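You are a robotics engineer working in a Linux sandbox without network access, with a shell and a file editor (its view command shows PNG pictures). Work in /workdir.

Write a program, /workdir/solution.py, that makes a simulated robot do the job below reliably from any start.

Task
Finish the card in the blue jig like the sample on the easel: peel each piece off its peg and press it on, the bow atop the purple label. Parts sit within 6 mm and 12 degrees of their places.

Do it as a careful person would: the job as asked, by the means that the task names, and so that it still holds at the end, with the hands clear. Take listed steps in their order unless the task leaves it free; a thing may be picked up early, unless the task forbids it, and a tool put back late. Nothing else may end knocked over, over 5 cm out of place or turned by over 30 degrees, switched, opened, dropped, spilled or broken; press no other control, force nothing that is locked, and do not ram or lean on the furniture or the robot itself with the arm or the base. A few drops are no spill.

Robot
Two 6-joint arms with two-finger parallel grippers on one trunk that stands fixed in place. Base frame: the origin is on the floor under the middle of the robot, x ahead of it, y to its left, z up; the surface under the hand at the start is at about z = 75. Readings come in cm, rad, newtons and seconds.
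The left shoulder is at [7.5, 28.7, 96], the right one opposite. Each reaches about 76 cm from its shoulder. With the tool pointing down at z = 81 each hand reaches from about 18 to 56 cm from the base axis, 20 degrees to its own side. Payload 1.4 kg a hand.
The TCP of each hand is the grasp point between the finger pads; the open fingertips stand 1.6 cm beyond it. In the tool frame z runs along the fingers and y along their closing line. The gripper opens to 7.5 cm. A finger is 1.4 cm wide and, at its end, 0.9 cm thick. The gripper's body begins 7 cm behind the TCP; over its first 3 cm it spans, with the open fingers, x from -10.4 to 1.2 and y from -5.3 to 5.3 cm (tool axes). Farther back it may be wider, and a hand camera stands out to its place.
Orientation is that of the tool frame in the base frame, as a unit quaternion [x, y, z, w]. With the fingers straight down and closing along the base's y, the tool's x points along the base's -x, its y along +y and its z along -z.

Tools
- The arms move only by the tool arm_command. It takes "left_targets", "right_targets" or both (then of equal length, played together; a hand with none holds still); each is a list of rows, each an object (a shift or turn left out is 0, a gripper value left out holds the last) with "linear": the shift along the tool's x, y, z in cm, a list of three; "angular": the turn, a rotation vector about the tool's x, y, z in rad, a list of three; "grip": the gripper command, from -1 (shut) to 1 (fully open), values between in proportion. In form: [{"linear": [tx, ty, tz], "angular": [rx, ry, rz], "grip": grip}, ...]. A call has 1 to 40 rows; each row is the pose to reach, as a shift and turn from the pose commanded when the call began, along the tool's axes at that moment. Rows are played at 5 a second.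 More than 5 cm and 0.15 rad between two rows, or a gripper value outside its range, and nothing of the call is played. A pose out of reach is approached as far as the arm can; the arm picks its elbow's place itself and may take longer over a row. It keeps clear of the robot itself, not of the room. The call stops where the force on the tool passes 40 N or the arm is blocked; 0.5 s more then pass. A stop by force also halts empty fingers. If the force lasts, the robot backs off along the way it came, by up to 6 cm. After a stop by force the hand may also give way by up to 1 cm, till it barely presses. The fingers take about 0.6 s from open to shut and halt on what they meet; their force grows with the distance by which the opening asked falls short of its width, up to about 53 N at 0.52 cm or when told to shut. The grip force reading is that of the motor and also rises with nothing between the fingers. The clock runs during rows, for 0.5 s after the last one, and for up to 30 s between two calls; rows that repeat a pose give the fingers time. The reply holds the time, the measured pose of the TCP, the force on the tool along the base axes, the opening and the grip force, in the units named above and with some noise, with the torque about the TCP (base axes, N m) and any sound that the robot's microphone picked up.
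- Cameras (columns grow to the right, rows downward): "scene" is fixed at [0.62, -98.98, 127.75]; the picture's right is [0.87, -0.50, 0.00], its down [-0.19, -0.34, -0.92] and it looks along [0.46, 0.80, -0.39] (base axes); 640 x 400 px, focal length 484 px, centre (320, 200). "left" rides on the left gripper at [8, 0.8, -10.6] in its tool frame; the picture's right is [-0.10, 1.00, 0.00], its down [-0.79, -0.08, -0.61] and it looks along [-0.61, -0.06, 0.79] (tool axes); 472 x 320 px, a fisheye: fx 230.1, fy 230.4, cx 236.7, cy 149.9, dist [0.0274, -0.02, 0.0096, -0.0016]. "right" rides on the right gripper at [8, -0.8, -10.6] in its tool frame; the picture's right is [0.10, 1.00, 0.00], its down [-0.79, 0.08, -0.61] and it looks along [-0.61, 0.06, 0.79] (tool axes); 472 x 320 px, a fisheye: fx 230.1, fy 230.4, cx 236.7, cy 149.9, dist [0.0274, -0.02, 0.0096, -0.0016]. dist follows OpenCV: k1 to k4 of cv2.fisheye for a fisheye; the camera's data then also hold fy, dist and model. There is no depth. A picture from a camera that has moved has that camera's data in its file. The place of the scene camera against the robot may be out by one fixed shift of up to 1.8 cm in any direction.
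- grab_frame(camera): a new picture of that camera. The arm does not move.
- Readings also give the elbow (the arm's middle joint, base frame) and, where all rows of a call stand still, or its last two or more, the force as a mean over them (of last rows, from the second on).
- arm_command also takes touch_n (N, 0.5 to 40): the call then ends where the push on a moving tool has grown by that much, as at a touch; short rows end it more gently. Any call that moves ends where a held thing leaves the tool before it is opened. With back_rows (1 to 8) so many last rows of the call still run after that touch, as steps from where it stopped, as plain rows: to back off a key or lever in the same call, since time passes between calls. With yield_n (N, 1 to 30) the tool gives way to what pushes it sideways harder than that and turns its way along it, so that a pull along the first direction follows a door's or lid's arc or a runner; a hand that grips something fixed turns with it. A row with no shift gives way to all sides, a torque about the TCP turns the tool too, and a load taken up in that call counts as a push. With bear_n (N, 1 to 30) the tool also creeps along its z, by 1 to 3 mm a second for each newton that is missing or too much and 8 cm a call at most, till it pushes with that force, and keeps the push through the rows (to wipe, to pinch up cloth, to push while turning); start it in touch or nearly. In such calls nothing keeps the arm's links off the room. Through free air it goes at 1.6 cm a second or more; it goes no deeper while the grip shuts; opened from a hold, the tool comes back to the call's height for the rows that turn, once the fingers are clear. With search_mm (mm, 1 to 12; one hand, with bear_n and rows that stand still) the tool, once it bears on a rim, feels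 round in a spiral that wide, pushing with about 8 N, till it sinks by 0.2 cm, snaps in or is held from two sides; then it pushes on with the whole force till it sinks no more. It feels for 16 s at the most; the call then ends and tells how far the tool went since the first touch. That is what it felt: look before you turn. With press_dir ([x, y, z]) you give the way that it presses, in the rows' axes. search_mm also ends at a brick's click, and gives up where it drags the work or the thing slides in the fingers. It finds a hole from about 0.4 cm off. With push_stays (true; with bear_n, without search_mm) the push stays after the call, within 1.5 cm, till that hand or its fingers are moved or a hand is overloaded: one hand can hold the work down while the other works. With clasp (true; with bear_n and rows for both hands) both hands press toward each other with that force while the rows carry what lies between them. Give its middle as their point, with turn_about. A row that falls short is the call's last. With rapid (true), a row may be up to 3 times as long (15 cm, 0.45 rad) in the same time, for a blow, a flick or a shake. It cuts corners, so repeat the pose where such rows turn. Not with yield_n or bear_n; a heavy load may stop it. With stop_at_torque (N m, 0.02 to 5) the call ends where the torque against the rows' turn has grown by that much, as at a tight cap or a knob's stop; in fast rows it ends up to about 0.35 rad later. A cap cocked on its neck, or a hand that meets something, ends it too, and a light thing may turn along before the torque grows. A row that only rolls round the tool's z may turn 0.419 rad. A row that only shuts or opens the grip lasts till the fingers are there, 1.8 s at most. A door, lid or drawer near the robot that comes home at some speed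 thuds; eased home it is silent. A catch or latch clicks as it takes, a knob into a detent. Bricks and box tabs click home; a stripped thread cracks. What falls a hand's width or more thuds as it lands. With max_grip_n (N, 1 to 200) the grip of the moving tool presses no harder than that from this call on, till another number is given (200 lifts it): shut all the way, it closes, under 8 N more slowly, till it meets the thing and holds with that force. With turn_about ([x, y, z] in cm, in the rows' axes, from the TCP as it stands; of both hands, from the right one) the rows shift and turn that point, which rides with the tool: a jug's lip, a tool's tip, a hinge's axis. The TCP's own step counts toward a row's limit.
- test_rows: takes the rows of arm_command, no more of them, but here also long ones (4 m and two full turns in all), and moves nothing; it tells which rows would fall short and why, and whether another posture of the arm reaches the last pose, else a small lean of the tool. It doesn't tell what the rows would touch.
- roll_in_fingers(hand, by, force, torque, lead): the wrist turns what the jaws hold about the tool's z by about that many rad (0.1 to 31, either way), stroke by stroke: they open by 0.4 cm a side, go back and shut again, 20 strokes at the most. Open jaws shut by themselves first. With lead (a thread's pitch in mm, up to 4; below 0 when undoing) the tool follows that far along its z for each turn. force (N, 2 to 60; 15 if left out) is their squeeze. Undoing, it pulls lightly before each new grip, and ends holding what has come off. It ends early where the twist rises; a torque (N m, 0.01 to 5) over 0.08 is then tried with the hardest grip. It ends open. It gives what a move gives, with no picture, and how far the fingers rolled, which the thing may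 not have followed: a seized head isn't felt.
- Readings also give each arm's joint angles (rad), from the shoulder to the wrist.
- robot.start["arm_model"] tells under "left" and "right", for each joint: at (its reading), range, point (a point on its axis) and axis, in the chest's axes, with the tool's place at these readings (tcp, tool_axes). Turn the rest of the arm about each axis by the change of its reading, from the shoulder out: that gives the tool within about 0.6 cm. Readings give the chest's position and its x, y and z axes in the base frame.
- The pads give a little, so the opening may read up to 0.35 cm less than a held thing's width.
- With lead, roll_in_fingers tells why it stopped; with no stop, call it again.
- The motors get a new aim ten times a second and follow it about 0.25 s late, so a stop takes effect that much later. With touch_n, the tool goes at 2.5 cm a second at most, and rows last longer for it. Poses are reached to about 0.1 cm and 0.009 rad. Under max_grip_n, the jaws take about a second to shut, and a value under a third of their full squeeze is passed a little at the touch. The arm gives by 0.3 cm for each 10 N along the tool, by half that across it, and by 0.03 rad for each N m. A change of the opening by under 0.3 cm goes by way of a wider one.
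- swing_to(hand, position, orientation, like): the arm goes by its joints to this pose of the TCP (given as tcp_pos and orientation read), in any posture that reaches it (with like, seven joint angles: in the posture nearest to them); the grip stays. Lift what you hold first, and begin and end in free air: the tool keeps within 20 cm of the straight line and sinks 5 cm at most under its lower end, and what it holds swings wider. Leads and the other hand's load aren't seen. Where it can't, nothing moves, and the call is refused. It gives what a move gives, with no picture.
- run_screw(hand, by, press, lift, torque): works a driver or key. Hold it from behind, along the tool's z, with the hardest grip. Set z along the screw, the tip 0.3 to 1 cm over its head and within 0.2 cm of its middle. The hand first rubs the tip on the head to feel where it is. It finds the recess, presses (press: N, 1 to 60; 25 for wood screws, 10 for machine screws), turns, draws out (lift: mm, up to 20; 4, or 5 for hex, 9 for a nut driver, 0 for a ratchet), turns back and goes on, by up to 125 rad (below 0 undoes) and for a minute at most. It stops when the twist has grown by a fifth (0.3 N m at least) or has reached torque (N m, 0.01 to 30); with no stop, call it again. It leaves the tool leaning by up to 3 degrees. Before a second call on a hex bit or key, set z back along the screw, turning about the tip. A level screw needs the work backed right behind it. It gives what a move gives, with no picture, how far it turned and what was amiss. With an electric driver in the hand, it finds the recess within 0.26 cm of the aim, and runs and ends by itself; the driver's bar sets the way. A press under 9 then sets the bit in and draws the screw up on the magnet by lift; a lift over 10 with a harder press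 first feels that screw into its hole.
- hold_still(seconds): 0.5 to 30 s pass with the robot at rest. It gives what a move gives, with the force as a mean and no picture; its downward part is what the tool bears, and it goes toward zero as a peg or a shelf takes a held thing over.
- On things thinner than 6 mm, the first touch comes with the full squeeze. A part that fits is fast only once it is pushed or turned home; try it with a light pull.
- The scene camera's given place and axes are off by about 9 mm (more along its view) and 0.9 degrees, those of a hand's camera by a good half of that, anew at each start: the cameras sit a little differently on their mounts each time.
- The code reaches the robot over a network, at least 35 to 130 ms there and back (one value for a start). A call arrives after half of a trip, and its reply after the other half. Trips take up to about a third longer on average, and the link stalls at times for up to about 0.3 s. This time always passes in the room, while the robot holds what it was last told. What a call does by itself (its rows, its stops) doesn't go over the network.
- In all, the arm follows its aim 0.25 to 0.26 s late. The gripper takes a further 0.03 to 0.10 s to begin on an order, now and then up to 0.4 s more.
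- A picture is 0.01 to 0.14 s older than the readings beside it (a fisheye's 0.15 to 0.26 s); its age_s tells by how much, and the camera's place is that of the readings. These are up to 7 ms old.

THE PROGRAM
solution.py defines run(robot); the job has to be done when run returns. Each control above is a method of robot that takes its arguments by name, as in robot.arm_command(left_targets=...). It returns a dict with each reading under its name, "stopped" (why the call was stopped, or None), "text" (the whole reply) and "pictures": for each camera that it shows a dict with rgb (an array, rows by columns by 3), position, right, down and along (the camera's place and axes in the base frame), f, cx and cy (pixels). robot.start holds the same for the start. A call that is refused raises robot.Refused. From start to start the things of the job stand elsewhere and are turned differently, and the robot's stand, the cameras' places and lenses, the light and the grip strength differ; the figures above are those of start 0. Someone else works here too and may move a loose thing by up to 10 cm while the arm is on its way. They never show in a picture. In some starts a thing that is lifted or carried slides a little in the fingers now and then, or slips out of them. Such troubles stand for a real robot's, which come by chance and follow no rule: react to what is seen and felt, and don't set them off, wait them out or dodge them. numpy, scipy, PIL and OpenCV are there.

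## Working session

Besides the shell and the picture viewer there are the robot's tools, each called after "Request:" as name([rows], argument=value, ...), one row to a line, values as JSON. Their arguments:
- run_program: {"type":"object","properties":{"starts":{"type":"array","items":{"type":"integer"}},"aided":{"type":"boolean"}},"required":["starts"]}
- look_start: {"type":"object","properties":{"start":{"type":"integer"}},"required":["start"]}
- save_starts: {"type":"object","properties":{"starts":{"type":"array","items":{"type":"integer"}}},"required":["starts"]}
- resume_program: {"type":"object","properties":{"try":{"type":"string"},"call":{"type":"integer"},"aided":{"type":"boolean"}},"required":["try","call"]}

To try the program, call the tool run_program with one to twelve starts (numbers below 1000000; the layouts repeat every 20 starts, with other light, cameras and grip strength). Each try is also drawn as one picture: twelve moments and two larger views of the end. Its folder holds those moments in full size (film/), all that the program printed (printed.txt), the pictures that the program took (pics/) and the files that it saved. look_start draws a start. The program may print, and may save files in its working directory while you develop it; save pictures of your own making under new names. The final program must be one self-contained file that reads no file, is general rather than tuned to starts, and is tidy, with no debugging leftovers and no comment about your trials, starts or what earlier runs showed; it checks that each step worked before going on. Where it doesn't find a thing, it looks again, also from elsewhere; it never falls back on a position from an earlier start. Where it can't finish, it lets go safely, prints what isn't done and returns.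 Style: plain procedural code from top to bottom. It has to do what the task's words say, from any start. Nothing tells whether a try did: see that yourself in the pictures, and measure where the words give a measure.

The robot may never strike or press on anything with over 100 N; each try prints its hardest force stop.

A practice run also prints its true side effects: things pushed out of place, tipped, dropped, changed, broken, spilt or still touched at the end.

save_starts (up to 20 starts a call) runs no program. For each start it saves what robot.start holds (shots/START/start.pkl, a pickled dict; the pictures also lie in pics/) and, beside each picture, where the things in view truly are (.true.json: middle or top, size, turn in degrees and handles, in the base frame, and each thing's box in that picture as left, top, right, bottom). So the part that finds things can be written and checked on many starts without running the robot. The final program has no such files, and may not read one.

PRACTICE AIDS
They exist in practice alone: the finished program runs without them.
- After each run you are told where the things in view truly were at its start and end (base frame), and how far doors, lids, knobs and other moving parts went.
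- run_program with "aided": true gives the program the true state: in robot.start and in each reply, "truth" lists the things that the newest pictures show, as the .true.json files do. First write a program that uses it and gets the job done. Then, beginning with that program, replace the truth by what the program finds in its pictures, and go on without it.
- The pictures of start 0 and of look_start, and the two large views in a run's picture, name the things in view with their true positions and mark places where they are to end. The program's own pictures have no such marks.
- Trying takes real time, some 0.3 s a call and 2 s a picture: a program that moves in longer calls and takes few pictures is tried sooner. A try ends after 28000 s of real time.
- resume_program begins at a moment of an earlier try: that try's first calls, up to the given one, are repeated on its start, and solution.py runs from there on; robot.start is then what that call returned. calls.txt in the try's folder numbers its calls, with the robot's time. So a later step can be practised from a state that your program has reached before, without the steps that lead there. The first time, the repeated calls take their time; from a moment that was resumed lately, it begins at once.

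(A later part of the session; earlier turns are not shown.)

```bash
cd /workdir; cat src/30_camera.py src/40_map.py
```

```text
# ---------------------------------------------------------------- the hand cameras

def project(view, camera, points):
    """Pixels of points, by the fisheye model."""
    X = (points - camera[:3, 3]) @ camera[:3, :3]
    radius = np.hypot(X[..., 0], X[..., 1]) + 1e-9
    angle = np.arctan2(radius, X[..., 2])
    scale = angle * np.polyval([*view["dist"][::-1], 1], angle ** 2) / radius
    return np.stack([view["cx"] + view["f"] * scale * X[..., 0], view["cy"] + view["fy"] * scale * X[..., 1]], -1)


def sample(image, pixels):
    return cv2.remap(image, pixels.astype(np.float32), None, cv2.INTER_LINEAR)


def as_view(w, hand, reply):
    picture = reply["pictures"][hand]
    return dict(picture, hand=hand, q=joints(w, hand), gap=gap(w, hand), image=picture["rgb"].astype(np.float32))


def snap(w, hand):
    return as_view(w, hand, w["robot"].grab_frame(camera=hand))


def free_pixels(view, mount):
    """1 where the picture shows the room, 0 on the gripper and outside the lens."""
    rows, columns = np.indices(view["image"].shape[:2])
    free = (np.hypot(columns - view["cx"], rows - view["cy"]) < 240).astype(np.float32)
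    for side in (-1, 1):
        for part in FINGER_PARTS:
            outline = project(view, mount, (np.array(part) + [0, view["gap"] / 2, 0]) * [1, side, 1])
            cv2.fillConvexPoly(free, cv2.convexHull(outline.round().astype(np.int32)), 0)
    free[int(project(view, mount, np.array(BODY_EDGE))[1]):] = 0
    return cv2.erode(free, np.ones((3, 3)), borderValue=0)


def table_pixels(w, view):
    """1 where the picture shows the table, 0 on the gripper, the slab and its shadow, the floor, the tools and the easel."""
    rows, columns = np.indices(view["free"].shape)
    x, y = (columns - view["cx"]) / view["f"], (rows - view["cy"]) / view["fy"]
    radius = np.hypot(x, y) + 1e-9
    angle = radius / np.polyval([*view["dist"][::-1], 1], radius ** 2)
    rays = np.dstack([x * np.sin(angle) / radius, y * np.sin(angle) / radius, np.cos(angle)]) @ view["camera"][:3, :3].T
    eye = view["camera"][:3, 3]
    points = eye - rays * eye[2] / np.minimum(rays[..., 2:], -0.01)
    lit = carry(w["station"], points)[..., 0] > SLAB_FRONT + 0.5
    tall, shown = w["fixed"] * (w["fixed"] > w["ground"]), (points[..., 1] > TABLE_EDGE) & lit & in_sight(w, eye, points)
    for z in np.arange(0.1, min(8, eye[2])):
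        shown &= height_at(tall, points + (eye - points) * z / eye[2]) < z
    return view["free"] * shown


def edge_profiles(view, camera, points, along, reach):
    """Pixel lines across the model's edges, in half-pixel steps, with their directions."""
    pixels = project(view, camera, points)
    tangent = project(view, camera, points + 0.02 * along) - pixels
    normal = tangent[:, ::-1] * [-1, 1] / np.linalg.norm(tangent, axis=1)[:, None]
    steps = np.arange(-reach - 3, reach + 3.1, 0.5)
    return pixels[:, None] + steps[:, None] * normal[:, None], normal, np.exp(-0.5 * (steps[6:-6] / reach) ** 2)


def edge_pixels(image, lines, normal, best):
    """The place of the colour step, to a fraction of a pixel, in the best window of each line."""
    window = lines[np.arange(len(lines))[:, None], best[:, None] + np.arange(13)]
    colours = sample(image, window)
    rise = colours[:, -1:] - colours[:, :1]
    share = ((colours - colours[:, :1]) * rise).sum(-1) / ((rise ** 2).sum(-1) + 1e-6)
    return window[:, 0] + 0.5 * (12.5 - np.clip(share, 0, 1).sum(1))[:, None] * normal


def fit_edges(view, prior, spread, reaches, find_edges):
    """The camera pose near the prior that lays a model on its edges, and how many of them then agree."""
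    x, agree = np.zeros(6), 0
    for reach in reaches:
        points, pixels, normal = find_edges(nudge(prior, x), reach)

        def miss(x):
            return ((project(view, nudge(prior, x), points) - pixels) * normal).sum(1)

        x = least_squares(lambda x: np.r_[soft(miss(x), reach / 5), x / np.repeat(spread, 3)], x, max_nfev=8).x
        agree = int((np.abs(miss(x)) < 0.8).sum())
    return nudge(prior, x), agree


def calibrate_mount(w, hand, views):
    """The camera's true pose on the hand, from the dark fingers' outline against the brightest background."""
    view = views[0]
    read = pose(np.array([view["right"], view["down"], view["along"]]).T, view["position"])
    prior = inv(read_tips(w, hand, view["q"])[0]) @ read
    prior[:3, :3] = turn(rotation_vector(np.array(CAMERA_AXES[hand]).T))
    image = np.max([v["image"] for v in views], 0)
    grey = image.mean(2) * 200 / np.percentile(image.mean(2), 85)
    points, along = [], []
    for side in (-1, 1):
        corners = (np.array(FINGER_OUTLINE) + [0, view["gap"] / 2, 0]) * [1, side, 1]
        for a, b in zip(corners, corners[1:]):
            count = int(np.clip(6 * np.linalg.norm(b - a), 2, 11))
            points += [a + (b - a) * (i + 0.5) / count for i in range(count)]
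            along += [side * (a - b)] * count
    points, along = np.array(points), np.array(along)

    def find_edges(camera, reach):
        lines, normal, near = edge_profiles(view, camera, points, along, reach)
        g = sample(grey, lines)
        score = (g[:, 8:-4] - g[:, 4:-8]) * (g[:, :-12] < 105) * (g[:, 12:] > g[:, :-12] + 45) * near
        good = score.max(1) > 10
        return points[good], edge_pixels(image, lines, normal, score.argmax(1))[good], normal[good]

    w["mount"][hand], agree = fit_edges(view, prior, (0.004, 0.2), (18, 12, 7, 4, 3), find_edges)
    return agree > 0.5 * len(points)


def tint(colour):
    """Two hue values and, weighted less, the brightness."""
    log = np.log(np.asarray(colour, np.float32) + 15)
    return np.stack([log[..., 0] - log[..., 1], log[..., 2] - log[..., 1], 0.3 * log.mean(-1)], -1)


def station_edges():
    """Points along the edges of plates and peg tops: x, y, top, foot, outward x and y, colours in and out."""
    edges = []
    for inner, outer, bounds, top, foot in PLATES:
        corners = box(*bounds)
        for a, b in zip(corners, np.roll(corners, -1, 0)):
            length = np.linalg.norm(b - a)
            edges += [[*(a + (b - a) * s / length), top, foot, *((b - a)[::-1] * [1, -1] / length),
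                       *COLOURS[inner], *COLOURS[outer]] for s in np.arange(0.3, length - 0.2, 0.5)]
    edges += [[*(peg + PEG_RADIUS * out), PEG_TOP, PEG_TOP, *out, *COLOURS["white"], *COLOURS["wood"]]
              for peg in PEGS for out in oval(0, 0, 1, 1)[::4]]
    return np.array(edges)


def locate_camera(w, view, prior, spread, reaches):
    """The camera's pose in the card's frame, from the station's edges."""
    tints, edges = tint(cv2.GaussianBlur(view["image"], (0, 0), 0.7)), w["edges"]
    inner, outer = (tint(np.minimum(view["gain"] * edges[:, None, i:i + 3], 255)) for i in (6, 9))
    change, outward = outer - inner, np.c_[edges[:, 4:6], np.zeros(len(edges))]

    def find_edges(camera, reach):
        points = edges[:, :3].copy()
        facing = ((camera[:3, 3] - points) * outward).sum(1) > 0
        points[facing, 2] = edges[facing, 3]
        lines, normal, near = edge_profiles(view, camera, points, np.cross(UP, outward), reach)
        t, free = sample(tints, lines), sample(view["free"], lines) > 0.99
        jump = t[:, 12:] - t[:, :-12]
        alike = (jump * change).sum(-1) > 0.75 * np.linalg.norm(jump, axis=-1) * np.linalg.norm(change, axis=-1)
        level = (t * change).sum(-1) / ((change ** 2).sum(-1) + 1e-4)
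        inside = np.exp(-((t[:, :-12] - inner) ** 2).sum(-1) / 0.18)
        score = (level[:, 8:-4] - level[:, 4:-8]) * alike * inside * free[:, 12:] * free[:, :-12] * near
        good = score.max(1) > 0.1
        return points[good], edge_pixels(view["image"], lines, normal, score.argmax(1))[good], normal[good]

    return fit_edges(view, prior, spread, reaches, find_edges)


def picture_gain(view, camera):
    """Brightness and colour cast of a picture, from the jig, the board and the mat."""
    points = lattice(np.arange(-12, 34.5, 0.4), np.arange(-11, 12.5, 0.4), 0.5)
    pixels = project(view, camera, points)
    colours, open_ = sample(view["image"], pixels), sample(view["free"], pixels) > 0.99
    ratios = [np.ones((20, 3))]
    for name, _, (x0, x1, y0, y1), _, _ in PLATES[1:]:
        within = (x0 < points[..., 0]) & (points[..., 0] < x1) & (y0 < points[..., 1]) & (points[..., 1] < y1)
        alike = np.linalg.norm((tint(colours) - tint(COLOURS[name]))[..., :2], axis=-1) < 0.15
        ratios.append(colours[open_ & within & alike] / COLOURS[name])
    ratios = np.concatenate(ratios)
    return np.median(ratios / ratios.mean(1)[:, None], 0) * np.percentile(ratios.mean(1), 60)


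def place_view(w, view):
    """Find where a picture was taken from, and learn from it how the arm's readings err."""
    hand, mount = view["hand"], w["mount"][view["hand"]]
    prior = true_tips(w, hand, view["q"])[0]
    view["free"] = free_pixels(view, mount)
    view["gain"] = picture_gain(view, prior @ mount)
    edges = w["edges"][:, :3]
    shown = (sample(view["free"], project(view, prior @ mount, edges[None]))[0] > 0.99)
    enough = max(25, 0.4 * (shown & in_sight(w, (prior @ mount)[:3, 3], edges)).sum())
    camera, view["agree"] = locate_camera(w, view, prior @ mount, (0.012, 0.2), (12, 7, 4, 3))
    if view["agree"] < enough or not w["fit"][hand]["views"]:
        guesses = [nudge(prior, np.array([a, b, 0, 0, 0, 0])) for a in (-0.06, 0, 0.06) for b in (-0.06, 0, 0.06)]
        camera, view["agree"] = max((locate_camera(w, view, g @ mount, (0.05, 1.0), (24, 16, 10, 6, 4, 3))
                                     for g in guesses), key=lambda found: found[1])
        enough = max(enough, 100)
    view["located"], view["enough"] = view["agree"] >= enough, enough
    if view["located"]:
        learn_tips(w, hand, view["q"], camera @ inv(mount))
    view["tips"] = true_tips(w, hand, view["q"])[0]
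    view["camera"] = view["tips"] @ mount
    return view


def look(w, hand):
    rest(w, hand)
    return place_view(w, snap(w, hand))


def guess_station(w, view):
    """Roughly where the jig and the board lie (base frame), by their colours, and how well they match."""
    mount, cell = w["mount"][view["hand"]], 0.5
    ground = lattice(np.arange(-30, 110, cell), np.arange(-80, 80, cell), TABLE_Z)
    pixels = project(view, read_tips(w, view["hand"], view["q"])[0] @ mount, ground)
    tints, free = tint(sample(view["image"], pixels)), sample(free_pixels(view, mount), pixels)
    masks = {p[0]: np.exp(-((tints - tint(COLOURS[p[0]])) ** 2).sum(-1) / 0.04) * free for p in PLATES}
    best = (0.0, None)
    for yaw in np.radians(np.arange(-180, 180, 6)):
        plan = np.full((145, 145), -1, np.int16)
        for index in reversed(range(len(PLATES))):
            corners = box(*PLATES[index][2]) @ spin(yaw)[:2, :2].T
            cv2.fillConvexPoly(plan, (corners / cell + 72).round().astype(np.int32), index)
        score = sum(cv2.matchTemplate(masks[p[0]], np.float32(plan == i), cv2.TM_CCORR) / np.sqrt((plan == i).sum())
                    for i, p in enumerate(PLATES))
        _, value, _, (column, row) = cv2.minMaxLoc(score)
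        if value > best[0]:
            best = (value, flat(*ground[row + 72, column + 72], yaw))
    return best


# ---------------------------------------------------------------- what is in the way

def paint(heights, outline, level):
    """Raise the height map to a level within an outline."""
    corners = ((outline[:, :2] - MAP_ORIGIN) / CELL).round().astype(np.int32)
    inside = cv2.fillPoly(np.zeros(MAP_SHAPE, np.uint8), [corners], 1) > 0
    heights[inside] = np.maximum(heights[inside], level)


def height_at(heights, points):
    cells = np.clip((points[..., :2] - MAP_ORIGIN) / CELL + 0.5, 0, np.array(MAP_SHAPE[::-1]) - 1).astype(int)
    return heights[cells[..., 1], cells[..., 0]]


def draw_maps(w):
    """Heights of what a piece can lie on (ground), and of all that the hand must keep off (fixed)."""
    w["ground"] = np.zeros(MAP_SHAPE, np.float32)
    for _, _, bounds, top, _ in PLATES:
        paint(w["ground"], box(*bounds), top)
    for x, y in PEGS:
        paint(w["ground"], oval(x, y, PEG_RADIUS, PEG_RADIUS), PEG_TOP)
    w["fixed"] = w["ground"].copy()
    for bounds, top in KEEP_OUT + [EASEL_ROOM] * (w["easel"] is None):
        paint(w["fixed"], box(*bounds), top)
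    for y in np.arange(-EASEL_Y, EASEL_Y, 0.4) if w["easel"] is not None else []:
        face = SAMPLE_MIDDLE[2] + (y - SAMPLE_MIDDLE[1]) * np.tan(SAMPLE_SLOPE)
        outline = np.c_[box(-EASEL_X, EASEL_X, y, EASEL_Y), np.zeros(4)]
        paint(w["fixed"], carry(w["easel"], outline), min(face + 2.5, EASEL_TOP))
    redraw(w)


def widened(heights, margin):
    size = 2 * round(margin / CELL) + 1
    return cv2.dilate(heights, cv2.getStructuringElement(cv2.MORPH_ELLIPSE, (size, size)))


def obstacles(w, but=None, loose=True):
    """Heights of the station and of the pieces, but for one; without loose, only of those that are pressed on."""
    heights = w["fixed"].copy()
    for piece in w["pieces"].values():
        if piece is not but and piece["pose"] is not None and (loose or piece["pressed"]):
            outline = carry(piece["pose"], piece["outline"])
            paint(heights, outline, outline[:, 2].max() + piece["thick"] - piece["face"])
    return heights


def redraw(w):
    w["wide"] = widened(obstacles(w), 0.8)


def body_points():
    """Points round the gripper's body, the wrist and the camera."""
    rims = [((-10.4, 1.2, -5.3, 5.3), (8.6, 11.6)), ((-9, 1.2, -4, 4), (15, 20)), ((1.2, 9.7, -2.2, 2.2), (10.6, 15))]
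    return np.concatenate([np.c_[rim, np.full(len(rim), -up)] for bounds, levels in rims for up in levels
                           for rim in [along_rim(box(*bounds), 1.6)]])


def finger_points(opening):
    """Points of both fingers' skins, the tips' first, for one opening or an array of openings."""
    levels = [lattice(np.linspace(back, front, count), np.linspace(0, thick, rows), -up).reshape(-1, 3)
              for up, back, front, thick, count, rows in FINGER_LEVELS]
    points = np.concatenate(levels)[:, None] + np.multiply.outer(opening, [0, 0.5, 0])[..., None, None, :]
    return (points * [[1, 1, 1], [1, -1, 1]]).reshape(np.shape(opening) + (-1, 3))


def clearance(heights, poses, points):
    """How far each point of the hand is above the height map, at each pose."""
    placed = carry(poses, points)
    return placed[..., 2] - height_at(heights, placed)


def headroom(w, poses, hand):
    """The least height of the hand, and of what it holds, above anything within a margin."""
    points = [body_points(), finger_points(gap(w, hand)), w["load"].get(hand, np.zeros((0, 3)))]
    return clearance(w["wide"], poses, np.concatenate(points)).min(-1)


def slab_push(w, hand, q, spare=0.0):
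    """How far ahead the hand must go from these joint angles to keep off the slab (below 0: it is clear)."""
    shell = [np.c_[box(*bounds), np.full(4, -up)] for bounds, levels in SHELL for up in levels]
    points = carry(read_tips(w, hand, q)[0], np.concatenate([finger_points(5.0), *shell]))
    apart = np.maximum(points[..., 2] - SLAB_TOP, SLAB_BOTTOM - points[..., 2]).clip(0)
    reach = (SLAB_SPARE + spare) ** 2 - apart ** 2
    return np.where(reach > 0, SLAB_FRONT + np.sqrt(np.abs(reach)) - points[..., 0], -9).max(-1)


def off_slab(w, hand, path, spare=0.0):
    """The poses, moved ahead as far as the slab asks."""
    push = maximum_filter1d(slab_push(w, hand, joints_for(w, hand, path)[0], spare).clip(0), 3)
    return pose(np.eye(3), push[:, None] * w["station"][0, :3]) @ path


def above(w, hand, goal, height):
    return off_slab(w, hand, raised(goal, height)[None])[0]


def effort(w, hand, poses):
    """How awkward the poses are for an arm; inf where it cannot take them."""
    q, room = joints_for(w, hand, poses)
    push, across = slab_push(w, hand, q), -HANDS[hand] * (w["station"] @ poses)[..., 1, 3]
    cost = 10 * np.maximum(0, 0.2 - room) + 1.5 * np.maximum(0, push + 1) + 0.2 * np.maximum(0, across - 8)
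    cost += 3 * np.maximum(0, 1.0 - q[..., 3]) + 15 * np.maximum(0, 0.7 - q[..., 3]) + 0.15 * np.abs(q[..., 6])
    return np.where((room < 0) | (push > 0) | (clearance(w["wide"], poses, body_points()).min(-1) < 0.4), np.inf, cost)


def in_sight(w, eyes, points, spare=0.15):
    """Whether the robot's slab leaves the lines from eyes to points free."""
    eyes, points = (p @ w["station"][:3, :3].T + w["station"][:3, 3] for p in (eyes, points))
    shares = np.clip([(eyes[..., 2] - z) / (eyes[..., 2] - points[..., 2]) for z in (SLAB_BOTTOM, SLAB_TOP)], 0, 1)
    return (eyes[..., 0] + shares * (points[..., 0] - eyes[..., 0])).min(0) > SLAB_FRONT + SLAB_SPARE + spare


def blindness(w, hand, poses):
    """A cost for poses from which the camera sees too little of the station to tell where it is."""
    X = carry(inv(poses @ w["mount"][hand]), w["edges"][::4, :3])
    shown = (np.abs(X[..., 0]) < 1.2 * X[..., 2]) & (np.abs(X[..., 1] + 0.1 * X[..., 2]) < 0.6 * X[..., 2])
    return 3 * np.maximum(0, 1 - shown.sum(-1) / 30)
```

```bash
cd /workdir; cat src/50_survey.py src/logbot.py src/deep.py build.sh; ls runs/052_start99/pics | head -5; ls runs/052_start99/pics | wc -l; ls runs/034_start1 runs/041_start36; nproc; df -h /workdir | tail -1
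```

```text
# ---------------------------------------------------------------- looking round

def park(w, hand):
    travel(w, hand, inv(w["station"]) @ pose(pointing_down(0.0), [32, 38 * HANDS[hand], TABLE_Z + 22]))
    w["at_work"].discard(hand)


def take_turn(w, hand):
    """Clear the other hand away before this one works."""
    for other in w["at_work"] - {hand}:
        park(w, other)
    w["at_work"].add(hand)


def look_at(w, point, distance, earlier=(), way=-UP):
    """Look at a point from the best viewpoint of either hand, well aside from earlier views. Gives the view or None."""
    yaw, lean, ahead, aside = combinations(np.radians(np.arange(0, 360, 15)), LEANS, [0.26, 0.45], [-0.35, 0, 0.35])
    R = pointing_down(yaw, lean)
    sight = (R @ turn(np.c_[aside, -ahead, 0 * ahead]))[:, :, 2]
    eye, options = point - distance * sight, []
    lines = point - np.multiply.outer(np.arange(2, distance), sight)
    cost = 3 * (np.maximum(0, np.arccos(sight @ way) - 0.35) + ahead + np.abs(aside))
    cost += 4 * (lines[..., 2] < height_at(w["wide"], lines)).any(0)
    cost += sum(weight * ~in_sight(w, eye, point - [0, beyond, 0]) for beyond, weight in [(0, 20), (0.8, 4), (1.6, 2)])
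    for view in earlier:
        line = point - view["camera"][:3, 3]
        cost += 10 * np.maximum(0, 0.6 - np.arccos(np.clip(sight @ line / np.linalg.norm(line), -1, 1)))
    for hand in HANDS:
        poses = pose(R, eye - R @ w["mount"][hand][:3, 3])
        turning = np.arccos(np.clip(R[:, :, 1] @ tips(w, hand)[:3, 1], -1, 1))
        total = cost + effort(w, hand, poses) + blindness(w, hand, poses) + 0.25 * turning + 1.5 * (hand not in w["at_work"])
        total[headroom(w, poses, hand) < 1.2] = np.inf
        options.append((total.min(), hand, poses[total.argmin()]))
    total, hand, goal = min(options, key=lambda option: option[0])
    if total == np.inf:
        return None
    take_turn(w, hand)
    travel(w, hand, goal)
    return look(w, hand)


def fitted_station(w, views):
    """The card's frame in the base frame, such that the fingertips were where the motors read them."""
    read = np.array([read_tips(w, v["hand"], v["q"])[0][:3, 3] for v in views])
    seen = np.array([v["tips"][:3, 3] for v in views])
    a, b = ((p - p.mean(0)) @ [1, 1j, 0] for p in (read, seen))
    yaw = np.angle((a * b.conj()).sum() + np.exp(1j * heading(w["station"])))
    return flat(*(read.mean(0) - spin(yaw) @ seen.mean(0) - SAG * UP), yaw)


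def find_station(w):
    """Calibrate both cameras and find the card's frame. Gives the pictures taken, or None."""
    views = [as_view(w, hand, w["start"]) for hand in HANDS]
    for stops in FIRST_LOOKS:
        for hand, side in HANDS.items():
            for x, y, yaw in stops:
                glide(w, hand, pose(pointing_down(side * yaw), [x, side * y, TABLE_Z + 21]), 4.0)
                rest(w, hand)
                views.append(snap(w, hand))
        if not all([calibrate_mount(w, hand, [v for v in views if v["hand"] == hand]) for hand in HANDS]):
            continue
        guesses = [guess_station(w, view) for view in views]
        order = np.argsort([-guess[0] for guess in guesses])
        w["station"], first = guesses[order[0]][1], views[order[0]]
        if place_view(w, first)["agree"] >= 200:
            for _ in range(2):
                w["station"] = fitted_station(w, [v for v in views if v.get("agree", 0) >= 100])
                w["fit"] = {hand: blank_fit() for hand in HANDS}
                for index in order:
                    place_view(w, views[index])
            if all(w["fit"][hand]["views"] for hand in HANDS):
                return views
        w["station"], w["fit"] = np.eye(4), {hand: blank_fit() for hand in HANDS}
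    return None


def easel_match(w, views, easels):
    """For each pose of the easel, how well the views show the sample on it (up to 1)."""
    rim = along_rim(box(*PLATES[0][2]), 1.0)
    marks = [("yellow", 0.4, oval(*PIECES["moon"][4][:2], 2.6, 2.6)[::4], 0.4),
             ("orange", 0.4, oval(*PIECES["banner"][4][:2], 1.8, 0.5)[::4], 0.2),
             ("dark", 0.0, 0.88 * rim, 0.4), ("dark", 0.0, 1.08 * rim, -0.4)]
    face, score = easels @ pose(turn([SAMPLE_SLOPE, 0, 0]), SAMPLE_MIDDLE), 0
    for colour, height, points, weight in marks:
        points, seen, shown = carry(face, np.c_[points, np.full(len(points), height)]), 0, 2
        for view in views:
            pixels = project(view, view["camera"], points)
            seen += sample(cv2.GaussianBlur(colour_maps(w, view)[colour], (0, 0), 2) * view["free"], pixels).sum(1)
            shown += sample(view["free"], pixels).sum(1)
        score += weight * seen / shown
    return score


def find_easel(w):
    """Find where the easel stands, so that the hands can work beside it."""
    views, best = [], np.array([-17.0, 3.0, -0.1])
    for way in [(0, 0.45, -0.89), (0.2, 0.3, -0.93), (-0.3, 0.5, -0.81), (0, 0.1, -0.99)]:
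        views += filter(None, [look_at(w, np.array([*best[:2], 7.0]), 24, way=np.array(way))])
        found = np.array([-18.0, 5.0, -0.1])
        for step, counts in [(1.0, (8, 14, 10)), (0.25, (4, 4, 4))]:
            offsets = np.stack(np.meshgrid(*(np.arange(-n, n + 1) for n in counts)), -1).reshape(-1, 3)
            x, y, yaw = (found + step * offsets * [1, 1, 0.08]).T
            match = easel_match(w, views, flat(x, y, 0, yaw))
            found = np.c_[x, y, yaw][np.argmax(match)]
        if np.max(match) > 0.2 and np.linalg.norm(found - best) < 1.0:
            w["easel"] = flat(found[0], found[1], 0, found[2])
            break
        best = found
    draw_maps(w)


def new_world(robot):
    return {"robot": robot, "start": robot.start, "reading": robot.start, "station": np.eye(4), "mount": {},
            "edges": station_edges(), "fit": {hand: blank_fit() for hand in HANDS}, "easel": None, "load": {},
            "at_work": set(HANDS), "searched": {}, "pieces": {name: new_piece(name) for name in PIECES}}


import pickle, sys, time, functools, traceback
NAMES={'moon':'moon sticker','label':'round label sticker','pumpkin':'pumpkin sticker','bat':'bat sticker','banner':'banner sticker','bow':'ribbon bow','easel':'sample easel'}
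np.set_printoptions(precision=2,suppress=True,linewidth=220)
def say(*a):
    with open('log.txt','a') as f: print(*a,file=f)
def show(T):
    if T is None: return 'None'
    return '(%.2f %.2f %.2f y%.0f t%.0f)'%(*T[:3,3],np.degrees(heading(T)),np.degrees(np.arccos(min(1,abs(T[2,2])))))
class LogBot:
    def __init__(s,robot):
        s.r=robot; s.truth={}; s.n=0; s.upd(robot.start); s.w=None
    def upd(s,r):
        for t in r.get('truth') or []: s.truth[t['name']]=t
    def true(s,n):
        t=s.truth.get(NAMES[n]); c=s.truth.get('bare black card')
        if not t or not c: return ''
        p=np.array(t['centre'])-c['centre']
        return 'true(%.1f %.1f %.1f y%.0f t%.0f)'%(-p[1],p[0],t['centre'][2]-75,(t['yaw']+270)%360-180,t['tilt'])
    def __getattr__(s,k): return getattr(s.r,k)
    def grab_frame(s,**k):
        r=s.r.grab_frame(**k); s.n+=1; s.upd(r); return r
    def hold_still(s,**k):
        r=s.r.hold_still(**k); s.n+=1; return r
    def arm_command(s,**k):
        r=s.r.arm_command(**k); s.n+=1; s.upd(r); h='left' if 'left_targets' in k else 'right'; rows=k[h+'_targets']
        extra=[l for l in r['text'].split('\n') if l and not l.startswith(('left_','right_','t:','chest','left joints','right joints','truth','head pan','stops so'))]
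        q=np.array(r[h+'_joint angles']); T=true_tips(s.w,h,q)[0] if s.w else np.eye(4)
        say('    #%d'%s.n,h[0],'n%d'%len(rows),np.array(rows[-1].get('linear',[])),*['%s=%s'%(a[:5],b) for a,b in k.items() if 'targets' not in a and 'dir' not in a],'->',show(T),'F',np.round(r.get(h+'_mean force',r[h+'_contact_force'])).astype(int),'gap',r[h+'_finger_gap'],r[h+'_gripper_force'],(r['stopped'] or '')[:40],str(extra)[:200] if extra else '')
        return r
def wrap(name,before=None,after=None):
    f=globals()[name]
    def g(*a,**k):
        if before: before(*a,**k)
        r=f(*a,**k)
        if after: after(r,*a,**k)
        return r
    globals()[name]=g
VIEWS=[]
def _view(v,w,*a):
    v['n']=w['robot'].n
    say('   look #%d'%v['n'],v['hand'][0],'agree %d/%d'%(v['agree'],v['enough']),show(v['tips']),'rest',w['fit'][v['hand']]['rest']*[57,57,57,1,1,1])
    VIEWS.append({k:(x.astype(np.uint8) if k=='free' else x) for k,x in v.items() if k not in('image','maps')})
_new=new_world
def new_world(robot):
    global WORLD
    bot=LogBot(robot); WORLD=w=_new(bot); bot.w=w; return w
wrap('look',None,_view)
wrap('find_station',None,lambda r,w:say('STATION',show(w['station']),r and [v['agree'] for v in r]))
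wrap('find_easel',None,lambda r,w:say('EASEL',show(w['easel']),w['robot'].true('easel')))
wrap('search',lambda w:say('SEARCH',[n for n,p in w['pieces'].items() if p['pose'] is None]),lambda r,w:[say('  found',n,show(p['pose']),w['robot'].true(n)) for n,p in w['pieces'].items() if not p['pressed']])
wrap('measure',None,lambda r,w,p:say('MEASURE',p['name'],'try',p['tries'],r,show(p['pose']),w['robot'].true(p['name']),'miss %.2f %.0f'%misplacement(p) if r else '','#%d'%w['robot'].n))
wrap('choose_grasp',None,lambda g,w,p,ready:say('GRASP',p['name'],'ready',ready,g and '%s cost %.1f final %d fall %.2f w %.1f/%.1f lean %d %s'%(g['hand'],g['cost'],g['final'],g['fall'],g['width'],g['opening'],np.degrees(np.arcsin(-g['pose'][2,0])),show(g['pose']))))
wrap('hover_over',None,lambda r,w,h,p,g:say('  hover',show(r),show(p['pose']),w['robot'].true(p['name'])))
wrap('card_rim_seen',None,lambda r,*a:say('  rim',r))
wrap('peel',None,lambda r,*a:say('PEEL',r))
wrap('touch_down',None,lambda r,*a:say('  touch %.2f'%r))
wrap('in_hand',None,lambda r,w,h,p,held:say('  held',show(held),'->',show(r),'gap',gap(w,h),'at',show(None if r is None else tips(w,h)@r),w['robot'].true(p['name'])))
wrap('pick',None,lambda r,w,p,g:say('PICK',p['name'],'ok' if r is not None else 'FAILED','#%d'%w['robot'].n))
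wrap('put_down',lambda w,h,p,held,way:say('  put to',show(way['place']),'fall %.2f'%way['fall']),lambda r,w,h,p,*a:say('PUT',p['name'],'ok' if r else 'FAILED',show(p['pose']),'#%d'%w['robot'].n))
wrap('sweep',lambda w,h,p,held,way:say('  sweep from',show(way['place']),way['fall']),lambda r,w,h,*a:say('PEEL swept#%d'%w['robot'].n))
wrap('press',None,lambda r,w,p:say('PRESS',p['name'],r,'#%d'%w['robot'].n))
wrap('travel',None,lambda r,w,h,g:r or say('  TRAVEL FAILED',h,show(g)))
wrap('check_card',None,lambda r,w:[say('CHECK',n,p['pressed'],show(p['pose']),w['robot'].true(n)) for n,p in w['pieces'].items()])
_fit=fit_piece
def fit_piece(w,views,piece,prior,spread,*a):
    r=_fit(w,views,piece,prior,spread,*a)
    if spread[0]<0.1 and len(views)==1: say('   fit',piece['name'],show(r[0]),r[1],r[2])
    return r
_run=run
def run(robot):
    t0=time.time()
    try: _run(robot)
    except BaseException: say('CRASH',traceback.format_exc()); raise
    finally:
        w=WORLD; say('END calls',w['robot'].n,'t',w['reading']['t'],'real %.0f'%(time.time()-t0))
        pickle.dump(dict(views=VIEWS,**{k:w[k] for k in ('station','mount','fit','easel')},start={k:v for k,v in robot.start.items() if k!='pictures'}),open('views.pkl','wb'))

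def find_easel(w): draw_maps(w)
def finish_card(w):
    hand='right'; take_turn(w,hand)
    def probe(x,y,yaw,lean):
        goal=pose(pointing_down(np.radians(yaw),np.radians(lean)),[x,y,0.0])
        if not travel(w,hand,above(w,hand,goal,3.2)): return
        look(w,hand)
        for h in (1.6,1.1): glide(w,hand,above(w,hand,goal,h),0.6); look(w,hand)
        r0=w['reading']
        for z in np.arange(0.9,-0.5,-0.15):
            st=glide(w,hand,raised(goal,z),0.2)
            if st or bearing(w,hand)>6: break
        r=w['reading']; T=tips(w,hand); v=look(w,hand)
        say('PROBE',x,y,lean,'gap',gap(w,hand),show(T),'seen',show(v['tips']),v['agree'],'F',r[hand+'_contact_force'],'tq',np.array(r[hand+'_ft_torque'])-r0[hand+'_ft_torque'],'read x %.2f'%read_tips(w,hand,joints(w,hand))[0][0,3],st)
        lift(w,hand,3)
    set_gap(w,hand,1.5)
    for lean in (-8,-12,-16):
        for d in (0.9,1.2): probe(17.6,-7.92-d,90,lean)
    for lean in (-8,-12,-16):
        for d in (0.9,1.2): probe(14,7.92+d,-90,lean)
#!/bin/bash
cd /workdir; cat src/[0-9]*.py $( [ -n "$1" ] && echo src/logbot.py src/$1.py ) > solution.py; python -m py_compile solution.py
000_left.json
000_left.png
000_right.json
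000_right.png
000_scene.json
422
runs/034_start1:
calls.txt
film.png
log.txt
printed.txt
solution.py

runs/041_start36:
calls.txt
film.png
log.txt
printed.txt
solution.py
2
/dev/vda        252G  2.6G   79G   4% /
```

```bash
cd /workdir; cp -r src /tmp/src_052; cp -r src src_bak_052; ./build.sh; wc -l solution.py
```

```text
1558 solution.py
```

Request:
run_program(starts=[177,101,102,103,104,106])

```text
start 177: the program ran to its end; ended at 1072 s after 485 calls; force stops 0; side effects: none; picture: runs/053_start177/film.png
truly, at the start (base frame, cm): moon sticker middle [38.8, -12.0, 75.2], turned 23.0 degrees; round label sticker middle [17.4, -16.8, 75.6], turned -122.0 degrees; pumpkin sticker middle [24.3, 2.5, 75.6], turned -121.0 degrees; bat sticker middle [38.0, -3.4, 75.2], turned 40.0 degrees; banner sticker middle [36.0, -24.4, 75.2], turned -93.0 degrees; ribbon bow middle [16.1, -5.8, 75.4], turned 131.0 degrees; glue stick cap middle [45.0, 9.5, 82.8], turned 90.0 degrees; bare black card middle [26.5, 11.0, 75.7], turned -90.0 degrees; glue stick middle [45.0, 9.5, 79.0], turned 90.0 degrees; sample easel middle [25.1, 25.7, 82.5], turned -87.0 degrees; punch lever middle [52.8, -8.5, 80.4], turned to -0.0 degrees (shut 0.0, open 17.0); circle punch middle [53.0, -8.5, 77.3], turned 90.0 degrees; purple card strip middle [57.0, 0.5, 75.0], turned 93.0 degrees; tablet middle [56.5, -37.4, 75.8], turned 90.0 degrees; burnisher middle [63.0, -22.1, 75.2], turned 90.0 degrees; craft button middle [66.5, -2.5, 75.1], turned 90.0 degrees
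truly, at the end (base frame, cm): moon sticker middle [29.8, 10.9, 76.0], turned -98.0 degrees; round label sticker middle [29.2, 10.4, 76.4], turned -91.0 degrees; pumpkin sticker middle [23.2, 13.7, 76.0], turned -90.0 degrees; bat sticker middle [24.3, 8.9, 76.0], turned -90.0 degrees; banner sticker middle [21.6, 8.9, 76.0], turned -90.0 degrees; ribbon bow middle [30.4, 10.4, 77.0], turned -93.0 degrees; sample easel middle [25.1, 25.7, 82.5], turned -87.0 degrees; tablet middle [56.5, -37.4, 75.8], turned 90.0 degrees; tablet power key middle [53.0, -23.7, 75.8], slid to -0.0 (shut 0.0, open 0.2); glue stick cap middle [45.0, 9.5, 82.8], turned 90.0 degrees; bare black card middle [26.5, 11.0, 75.7], turned -90.0 degrees; glue stick middle [45.0, 9.5, 79.0], turned 90.0 degrees; punch lever middle [52.8, -8.5, 80.4], turned to -0.0 degrees (shut 0.0, open 17.0); press crank middle [71.0, 30.9, 88.2], turned to 0.0 degrees (shut 0.0, open 1440.0); bare acrylic block middle [59.9, -57.1, 75.9], turned 130.0 degrees; circle punch middle [53.0, -8.5, 77.3], turned 90.0 degrees
truly, parts that move: punch lever turns from 0 (shut) to 17 (open) degrees: -0 at the start, -0 to -0 on the way, -0 at the end; steel roller turns from -10 (shut) to 1100 (open) degrees: 0 at the start, 0 to 0 on the way, 0 at the end; press crank turns from 0 (shut) to 1440 (open) degrees: 0 at the start, 0 to 0 on the way, 0 at the end; tablet power key slides from 0 (shut) to 2 (open) mm: -0 at the start, -0 to -0 on the way, -0 at the end
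All six pieces are pressed on in their places.

start 101: the program ran to its end; ended at 848 s after 453 calls; force stops 0; side effects: none; picture: runs/053_start101/film.png
truly, at the start (base frame, cm): moon sticker middle [24.1, 7.1, 75.9], turned 30.0 degrees; round label sticker middle [21.0, -0.7, 75.2], turned -123.0 degrees; pumpkin sticker middle [33.6, -19.8, 75.2], turned 93.0 degrees; bat sticker middle [22.1, -8.0, 75.6], turned 9.0 degrees; banner sticker middle [44.7, -1.6, 75.2], turned 118.0 degrees; ribbon bow middle [24.7, -18.1, 75.4], turned 125.0 degrees; bare black card middle [31.5, 16.0, 75.7], turned -90.0 degrees; glue stick cap middle [50.0, 14.5, 82.8], turned 90.0 degrees; sample easel middle [33.3, 32.9, 82.5], turned -80.0 degrees; glue stick middle [50.0, 14.5, 79.0], turned 90.0 degrees; punch lever middle [57.8, -3.5, 80.4], turned to -0.0 degrees (shut 0.0, open 17.0); circle punch middle [58.0, -3.5, 77.3], turned 90.0 degrees; purple card strip middle [62.0, 5.5, 75.0], turned 93.0 degrees
truly, at the end (base frame, cm): moon sticker middle [34.6, 15.9, 76.0], turned 70.0 degrees; round label sticker middle [34.3, 15.5, 76.4], turned -90.0 degrees; pumpkin sticker middle [28.5, 18.7, 76.0], turned -89.0 degrees; bat sticker middle [29.7, 14.1, 76.0], turned -93.0 degrees; banner sticker middle [26.5, 14.0, 76.0], turned -90.0 degrees; ribbon bow middle [35.1, 15.5, 77.0], turned -91.0 degrees; sample easel middle [33.3, 32.9, 82.5], turned -80.0 degrees; bare black card middle [31.5, 16.0, 75.7], turned -90.0 degrees; glue stick cap middle [50.0, 14.5, 82.8], turned 90.0 degrees; glue stick middle [50.0, 14.5, 79.0], turned 90.0 degrees; tablet middle [61.5, -32.4, 75.8], turned 90.0 degrees; bare acrylic block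 middle [64.9, -52.1, 75.9], turned 130.0 degrees
truly, parts that move: punch lever turns from 0 (shut) to 17 (open) degrees: -0 at the start, -0 to -0 on the way, -0 at the end; steel roller turns from -10 (shut) to 1100 (open) degrees: 0 at the start, 0 to 0 on the way, 0 at the end; press crank turns from 0 (shut) to 1440 (open) degrees: 0 at the start, 0 to 0 on the way, 0 at the end; tablet power key slides from 0 (shut) to 2 (open) mm: -0 at the start, -0 to -0 on the way, -0 at the end
All six pieces are pressed on in their places.

start 102: the program ran to its end; ended at 771 s after 419 calls; force stops 0; side effects: none; picture: runs/053_start102/film.png
truly, at the start (base frame, cm): moon sticker middle [44.8, 19.1, 76.0], turned -88.0 degrees; round label sticker middle [27.9, -3.0, 75.7], turned -57.0 degrees; pumpkin sticker middle [37.4, -1.1, 75.8], turned 16.0 degrees; bat sticker middle [30.5, 16.1, 75.7], turned -144.0 degrees; banner sticker middle [28.0, -9.6, 75.2], turned -170.0 degrees; ribbon bow middle [29.7, 10.5, 76.0], turned 22.0 degrees; bare black card middle [36.5, 26.0, 75.7], turned -90.0 degrees; glue stick cap middle [55.0, 24.5, 82.8], turned 90.0 degrees; sample easel middle [42.4, 41.5, 82.5], turned -91.0 degrees; glue stick middle [55.0, 24.5, 79.0], turned 90.0 degrees; punch lever middle [62.8, 6.5, 80.4], turned to -0.0 degrees (shut 0.0, open 17.0); circle punch middle [63.0, 6.5, 77.3], turned 90.0 degrees; purple card strip middle [67.0, 15.5, 75.0], turned 93.0 degrees
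truly, at the end (base frame, cm): moon sticker middle [39.7, 25.8, 76.0], turned -7.0 degrees; round label sticker middle [39.4, 25.5, 76.4], turned -90.0 degrees; pumpkin sticker middle [33.3, 28.7, 76.0], turned -89.0 degrees; bat sticker middle [34.5, 24.0, 76.0], turned -92.0 degrees; banner sticker middle [31.7, 24.0, 76.0], turned -89.0 degrees; ribbon bow middle [40.3, 25.3, 77.0], turned -91.0 degrees; sample easel middle [42.4, 41.5, 82.5], turned -91.0 degrees; bare black card middle [36.5, 26.0, 75.7], turned -90.0 degrees; glue stick cap middle [55.0, 24.5, 82.8], turned 90.0 degrees; glue stick middle [55.0, 24.5, 79.0], turned 90.0 degrees; tablet middle [66.5, -22.4, 75.8], turned 90.0 degrees; bare acrylic block middle [69.9, -42.1, 75.9], turned 130.0 degrees
truly, parts that move: punch lever turns from 0 (shut) to 17 (open) degrees: -0 at the start, -0 to -0 on the way, -0 at the end; press crank turns from 0 (shut) to 1440 (open) degrees: 0 at the start, 0 to 0 on the way, 0 at the end; tablet power key slides from 0 (shut) to 2 (open) mm: -0 at the start, -0 to -0 on the way, -0 at the end; steel roller turns from -10 (shut) to 1100 (open) degrees: 0 at the start, 0 to 0 on the way, 0 at the end
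All six pieces are pressed on in their places.

start 103: the program ran to its end; ended at 854 s after 460 calls; force stops 0; side effects: none; picture: runs/053_start103/film.png
truly, at the start (base frame, cm): moon sticker middle [40.6, -5.9, 75.6], turned -56.0 degrees; round label sticker middle [24.4, 11.3, 76.0], turned 75.0 degrees; pumpkin sticker middle [24.1, -17.7, 75.6], turned -131.0 degrees; bat sticker middle [37.4, 8.5, 75.9], turned 73.0 degrees; banner sticker middle [30.9, -3.8, 75.8], turned 137.0 degrees; ribbon bow middle [28.6, 5.3, 76.0], turned -42.0 degrees; bare black card middle [31.5, 16.0, 75.7], turned -90.0 degrees; glue stick cap middle [50.0, 14.5, 82.8], turned 90.0 degrees; sample easel middle [30.8, 34.3, 82.5], turned -71.0 degrees; glue stick middle [50.0, 14.5, 79.0], turned 90.0 degrees; punch lever middle [57.8, -3.5, 80.4], turned to -0.0 degrees (shut 0.0, open 17.0); circle punch middle [58.0, -3.5, 77.3], turned 90.0 degrees; tablet middle [61.5, -32.4, 75.8], turned 90.0 degrees
truly, at the end (base frame, cm): moon sticker middle [34.7, 15.7, 76.0], turned 67.0 degrees; round label sticker middle [34.4, 15.4, 76.4], turned -91.0 degrees; pumpkin sticker middle [28.3, 18.6, 76.0], turned -89.0 degrees; bat sticker middle [29.5, 14.1, 76.0], turned -89.0 degrees; banner sticker middle [26.4, 13.9, 76.0], turned -90.0 degrees; ribbon bow middle [35.2, 15.6, 77.0], turned -93.0 degrees; sample easel middle [30.8, 34.3, 82.5], turned -71.0 degrees; bare black card middle [31.4, 16.0, 75.7], turned -90.0 degrees; glue stick cap middle [50.0, 14.5, 82.8], turned 90.0 degrees; glue stick middle [50.0, 14.5, 79.0], turned 90.0 degrees; tablet middle [61.5, -32.4, 75.8], turned 90.0 degrees; bare acrylic block middle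 [64.9, -52.1, 75.9], turned 130.0 degrees
truly, parts that move: punch lever turns from 0 (shut) to 17 (open) degrees: -0 at the start, -0 to -0 on the way, -0 at the end; press crank turns from 0 (shut) to 1440 (open) degrees: 0 at the start, 0 to 0 on the way, 0 at the end; tablet power key slides from 0 (shut) to 2 (open) mm: -0 at the start, -0 to -0 on the way, -0 at the end; steel roller turns from -10 (shut) to 1100 (open) degrees: 0 at the start, 0 to 0 on the way, 0 at the end
All six pieces are pressed on in their places.

start 104: the program ran to its end; ended at 887 s after 460 calls; force stops 0; side effects: none; picture: runs/053_start104/film.png
truly, at the start (base frame, cm): moon sticker middle [37.4, 6.5, 75.9], turned 126.0 degrees; round label sticker middle [23.3, -19.9, 75.2], turned -171.0 degrees; pumpkin sticker middle [40.8, -13.3, 75.6], turned 159.0 degrees; bat sticker middle [38.8, -0.7, 75.8], turned 179.0 degrees; banner sticker middle [22.5, 1.1, 75.5], turned -102.0 degrees; ribbon bow middle [25.7, -10.4, 76.0], turned 62.0 degrees; bare black card middle [31.5, 16.0, 75.7], turned -90.0 degrees; glue stick cap middle [50.0, 14.5, 82.8], turned 90.0 degrees; sample easel middle [32.4, 36.1, 82.5], turned -98.0 degrees; glue stick middle [50.0, 14.5, 79.0], turned 90.0 degrees; punch lever middle [57.8, -3.5, 80.4], turned to -0.0 degrees (shut 0.0, open 17.0); circle punch middle [58.0, -3.5, 77.3], turned 90.0 degrees; purple card strip middle [62.0, 5.5, 75.0], turned 93.0 degrees
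truly, at the end (base frame, cm): moon sticker middle [34.7, 16.0, 76.0], turned -140.0 degrees; round label sticker middle [34.3, 15.6, 76.4], turned -89.0 degrees; pumpkin sticker middle [28.2, 18.7, 76.0], turned -89.0 degrees; bat sticker middle [29.4, 13.9, 76.0], turned -92.0 degrees; banner sticker middle [26.5, 13.9, 76.0], turned -90.0 degrees; ribbon bow middle [35.3, 15.5, 77.0], turned -95.0 degrees; sample easel middle [32.4, 36.1, 82.5], turned -98.0 degrees; bare black card middle [31.5, 16.0, 75.7], turned -90.0 degrees; glue stick cap middle [50.0, 14.5, 82.8], turned 90.0 degrees; glue stick middle [50.0, 14.5, 79.0], turned 90.0 degrees; tablet middle [61.5, -32.4, 75.8], turned 90.0 degrees; bare acrylic block middle [64.9, -52.1, 75.9], turned 130.0 degrees
truly, parts that move: punch lever turns from 0 (shut) to 17 (open) degrees: -0 at the start, -0 to -0 on the way, -0 at the end; steel roller turns from -10 (shut) to 1100 (open) degrees: 0 at the start, 0 to 0 on the way, 0 at the end; press crank turns from 0 (shut) to 1440 (open) degrees: 0 at the start, 0 to 0 on the way, 0 at the end; tablet power key slides from 0 (shut) to 2 (open) mm: -0 at the start, -0 to -0 on the way, -0 at the end
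All six pieces are pressed on in their places.

start 106: the program ran to its end; ended at 836 s after 434 calls; force stops 0; side effects: none; picture: runs/053_start106/film.png
truly, at the start (base frame, cm): moon sticker middle [45.1, -6.4, 75.2], turned 82.0 degrees; round label sticker middle [43.4, -25.0, 75.2], turned 114.0 degrees; pumpkin sticker middle [27.9, -28.1, 75.6], turned -13.0 degrees; bat sticker middle [21.6, -1.7, 75.7], turned -152.0 degrees; banner sticker middle [35.7, -5.9, 75.8], turned -171.0 degrees; ribbon bow middle [30.8, -15.9, 76.0], turned -66.0 degrees; bare black card middle [31.5, 6.0, 75.7], turned -90.0 degrees; glue stick cap middle [50.0, 4.5, 82.8], turned 90.0 degrees; sample easel middle [28.6, 25.0, 82.5], turned -93.0 degrees; glue stick middle [50.0, 4.5, 79.0], turned 90.0 degrees; punch lever middle [57.8, -13.5, 80.4], turned to -0.0 degrees (shut 0.0, open 17.0); circle punch middle [58.0, -13.5, 77.3], turned 90.0 degrees; purple card strip middle [62.0, -4.5, 75.0], turned 93.0 degrees; tablet middle [61.5, -42.4, 75.8], turned 90.0 degrees; burnisher middle [68.0, -27.1, 75.2], turned 90.0 degrees; button dish middle [70.5, -16.0, 76.2], turned 90.0 degrees
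truly, at the end (base frame, cm): moon sticker middle [34.8, 5.8, 76.0], turned -38.0 degrees; round label sticker middle [34.5, 5.8, 76.4], turned -91.0 degrees; pumpkin sticker middle [28.4, 8.5, 76.0], turned -88.0 degrees; bat sticker middle [29.5, 3.6, 76.0], turned -90.0 degrees; banner sticker middle [26.7, 3.9, 76.0], turned -90.0 degrees; ribbon bow middle [34.9, 5.3, 77.0], turned -88.0 degrees; sample easel middle [28.5, 26.0, 82.5], turned -93.0 degrees; tablet middle [61.5, -42.4, 75.8], turned 90.0 degrees; bare black card middle [31.5, 6.0, 75.7], turned -90.0 degrees; punch lever middle [57.8, -13.5, 80.4], turned to -0.0 degrees (shut 0.0, open 17.0); circle punch middle [58.0, -13.5, 77.3], turned 90.0 degrees; glue stick cap middle [50.0, 4.5, 82.8], turned 90.0 degrees; glue stick middle [50.0, 4.5, 79.0], turned 90.0 degrees; burnisher middle [68.0, -27.1, 75.2], turned 90.0 degrees
truly, parts that move: punch lever turns from 0 (shut) to 17 (open) degrees: -0 at the start, -0 to -0 on the way, -0 at the end; press crank turns from 0 (shut) to 1440 (open) degrees: 0 at the start, 0 to 0 on the way, 0 at the end; tablet power key slides from 0 (shut) to 2 (open) mm: -0 at the start, -0 to -0 on the way, -0 at the end; steel roller turns from -10 (shut) to 1100 (open) degrees: 0 at the start, 0 to 0 on the way, 0 at the end
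All six pieces are pressed on in their places.
```

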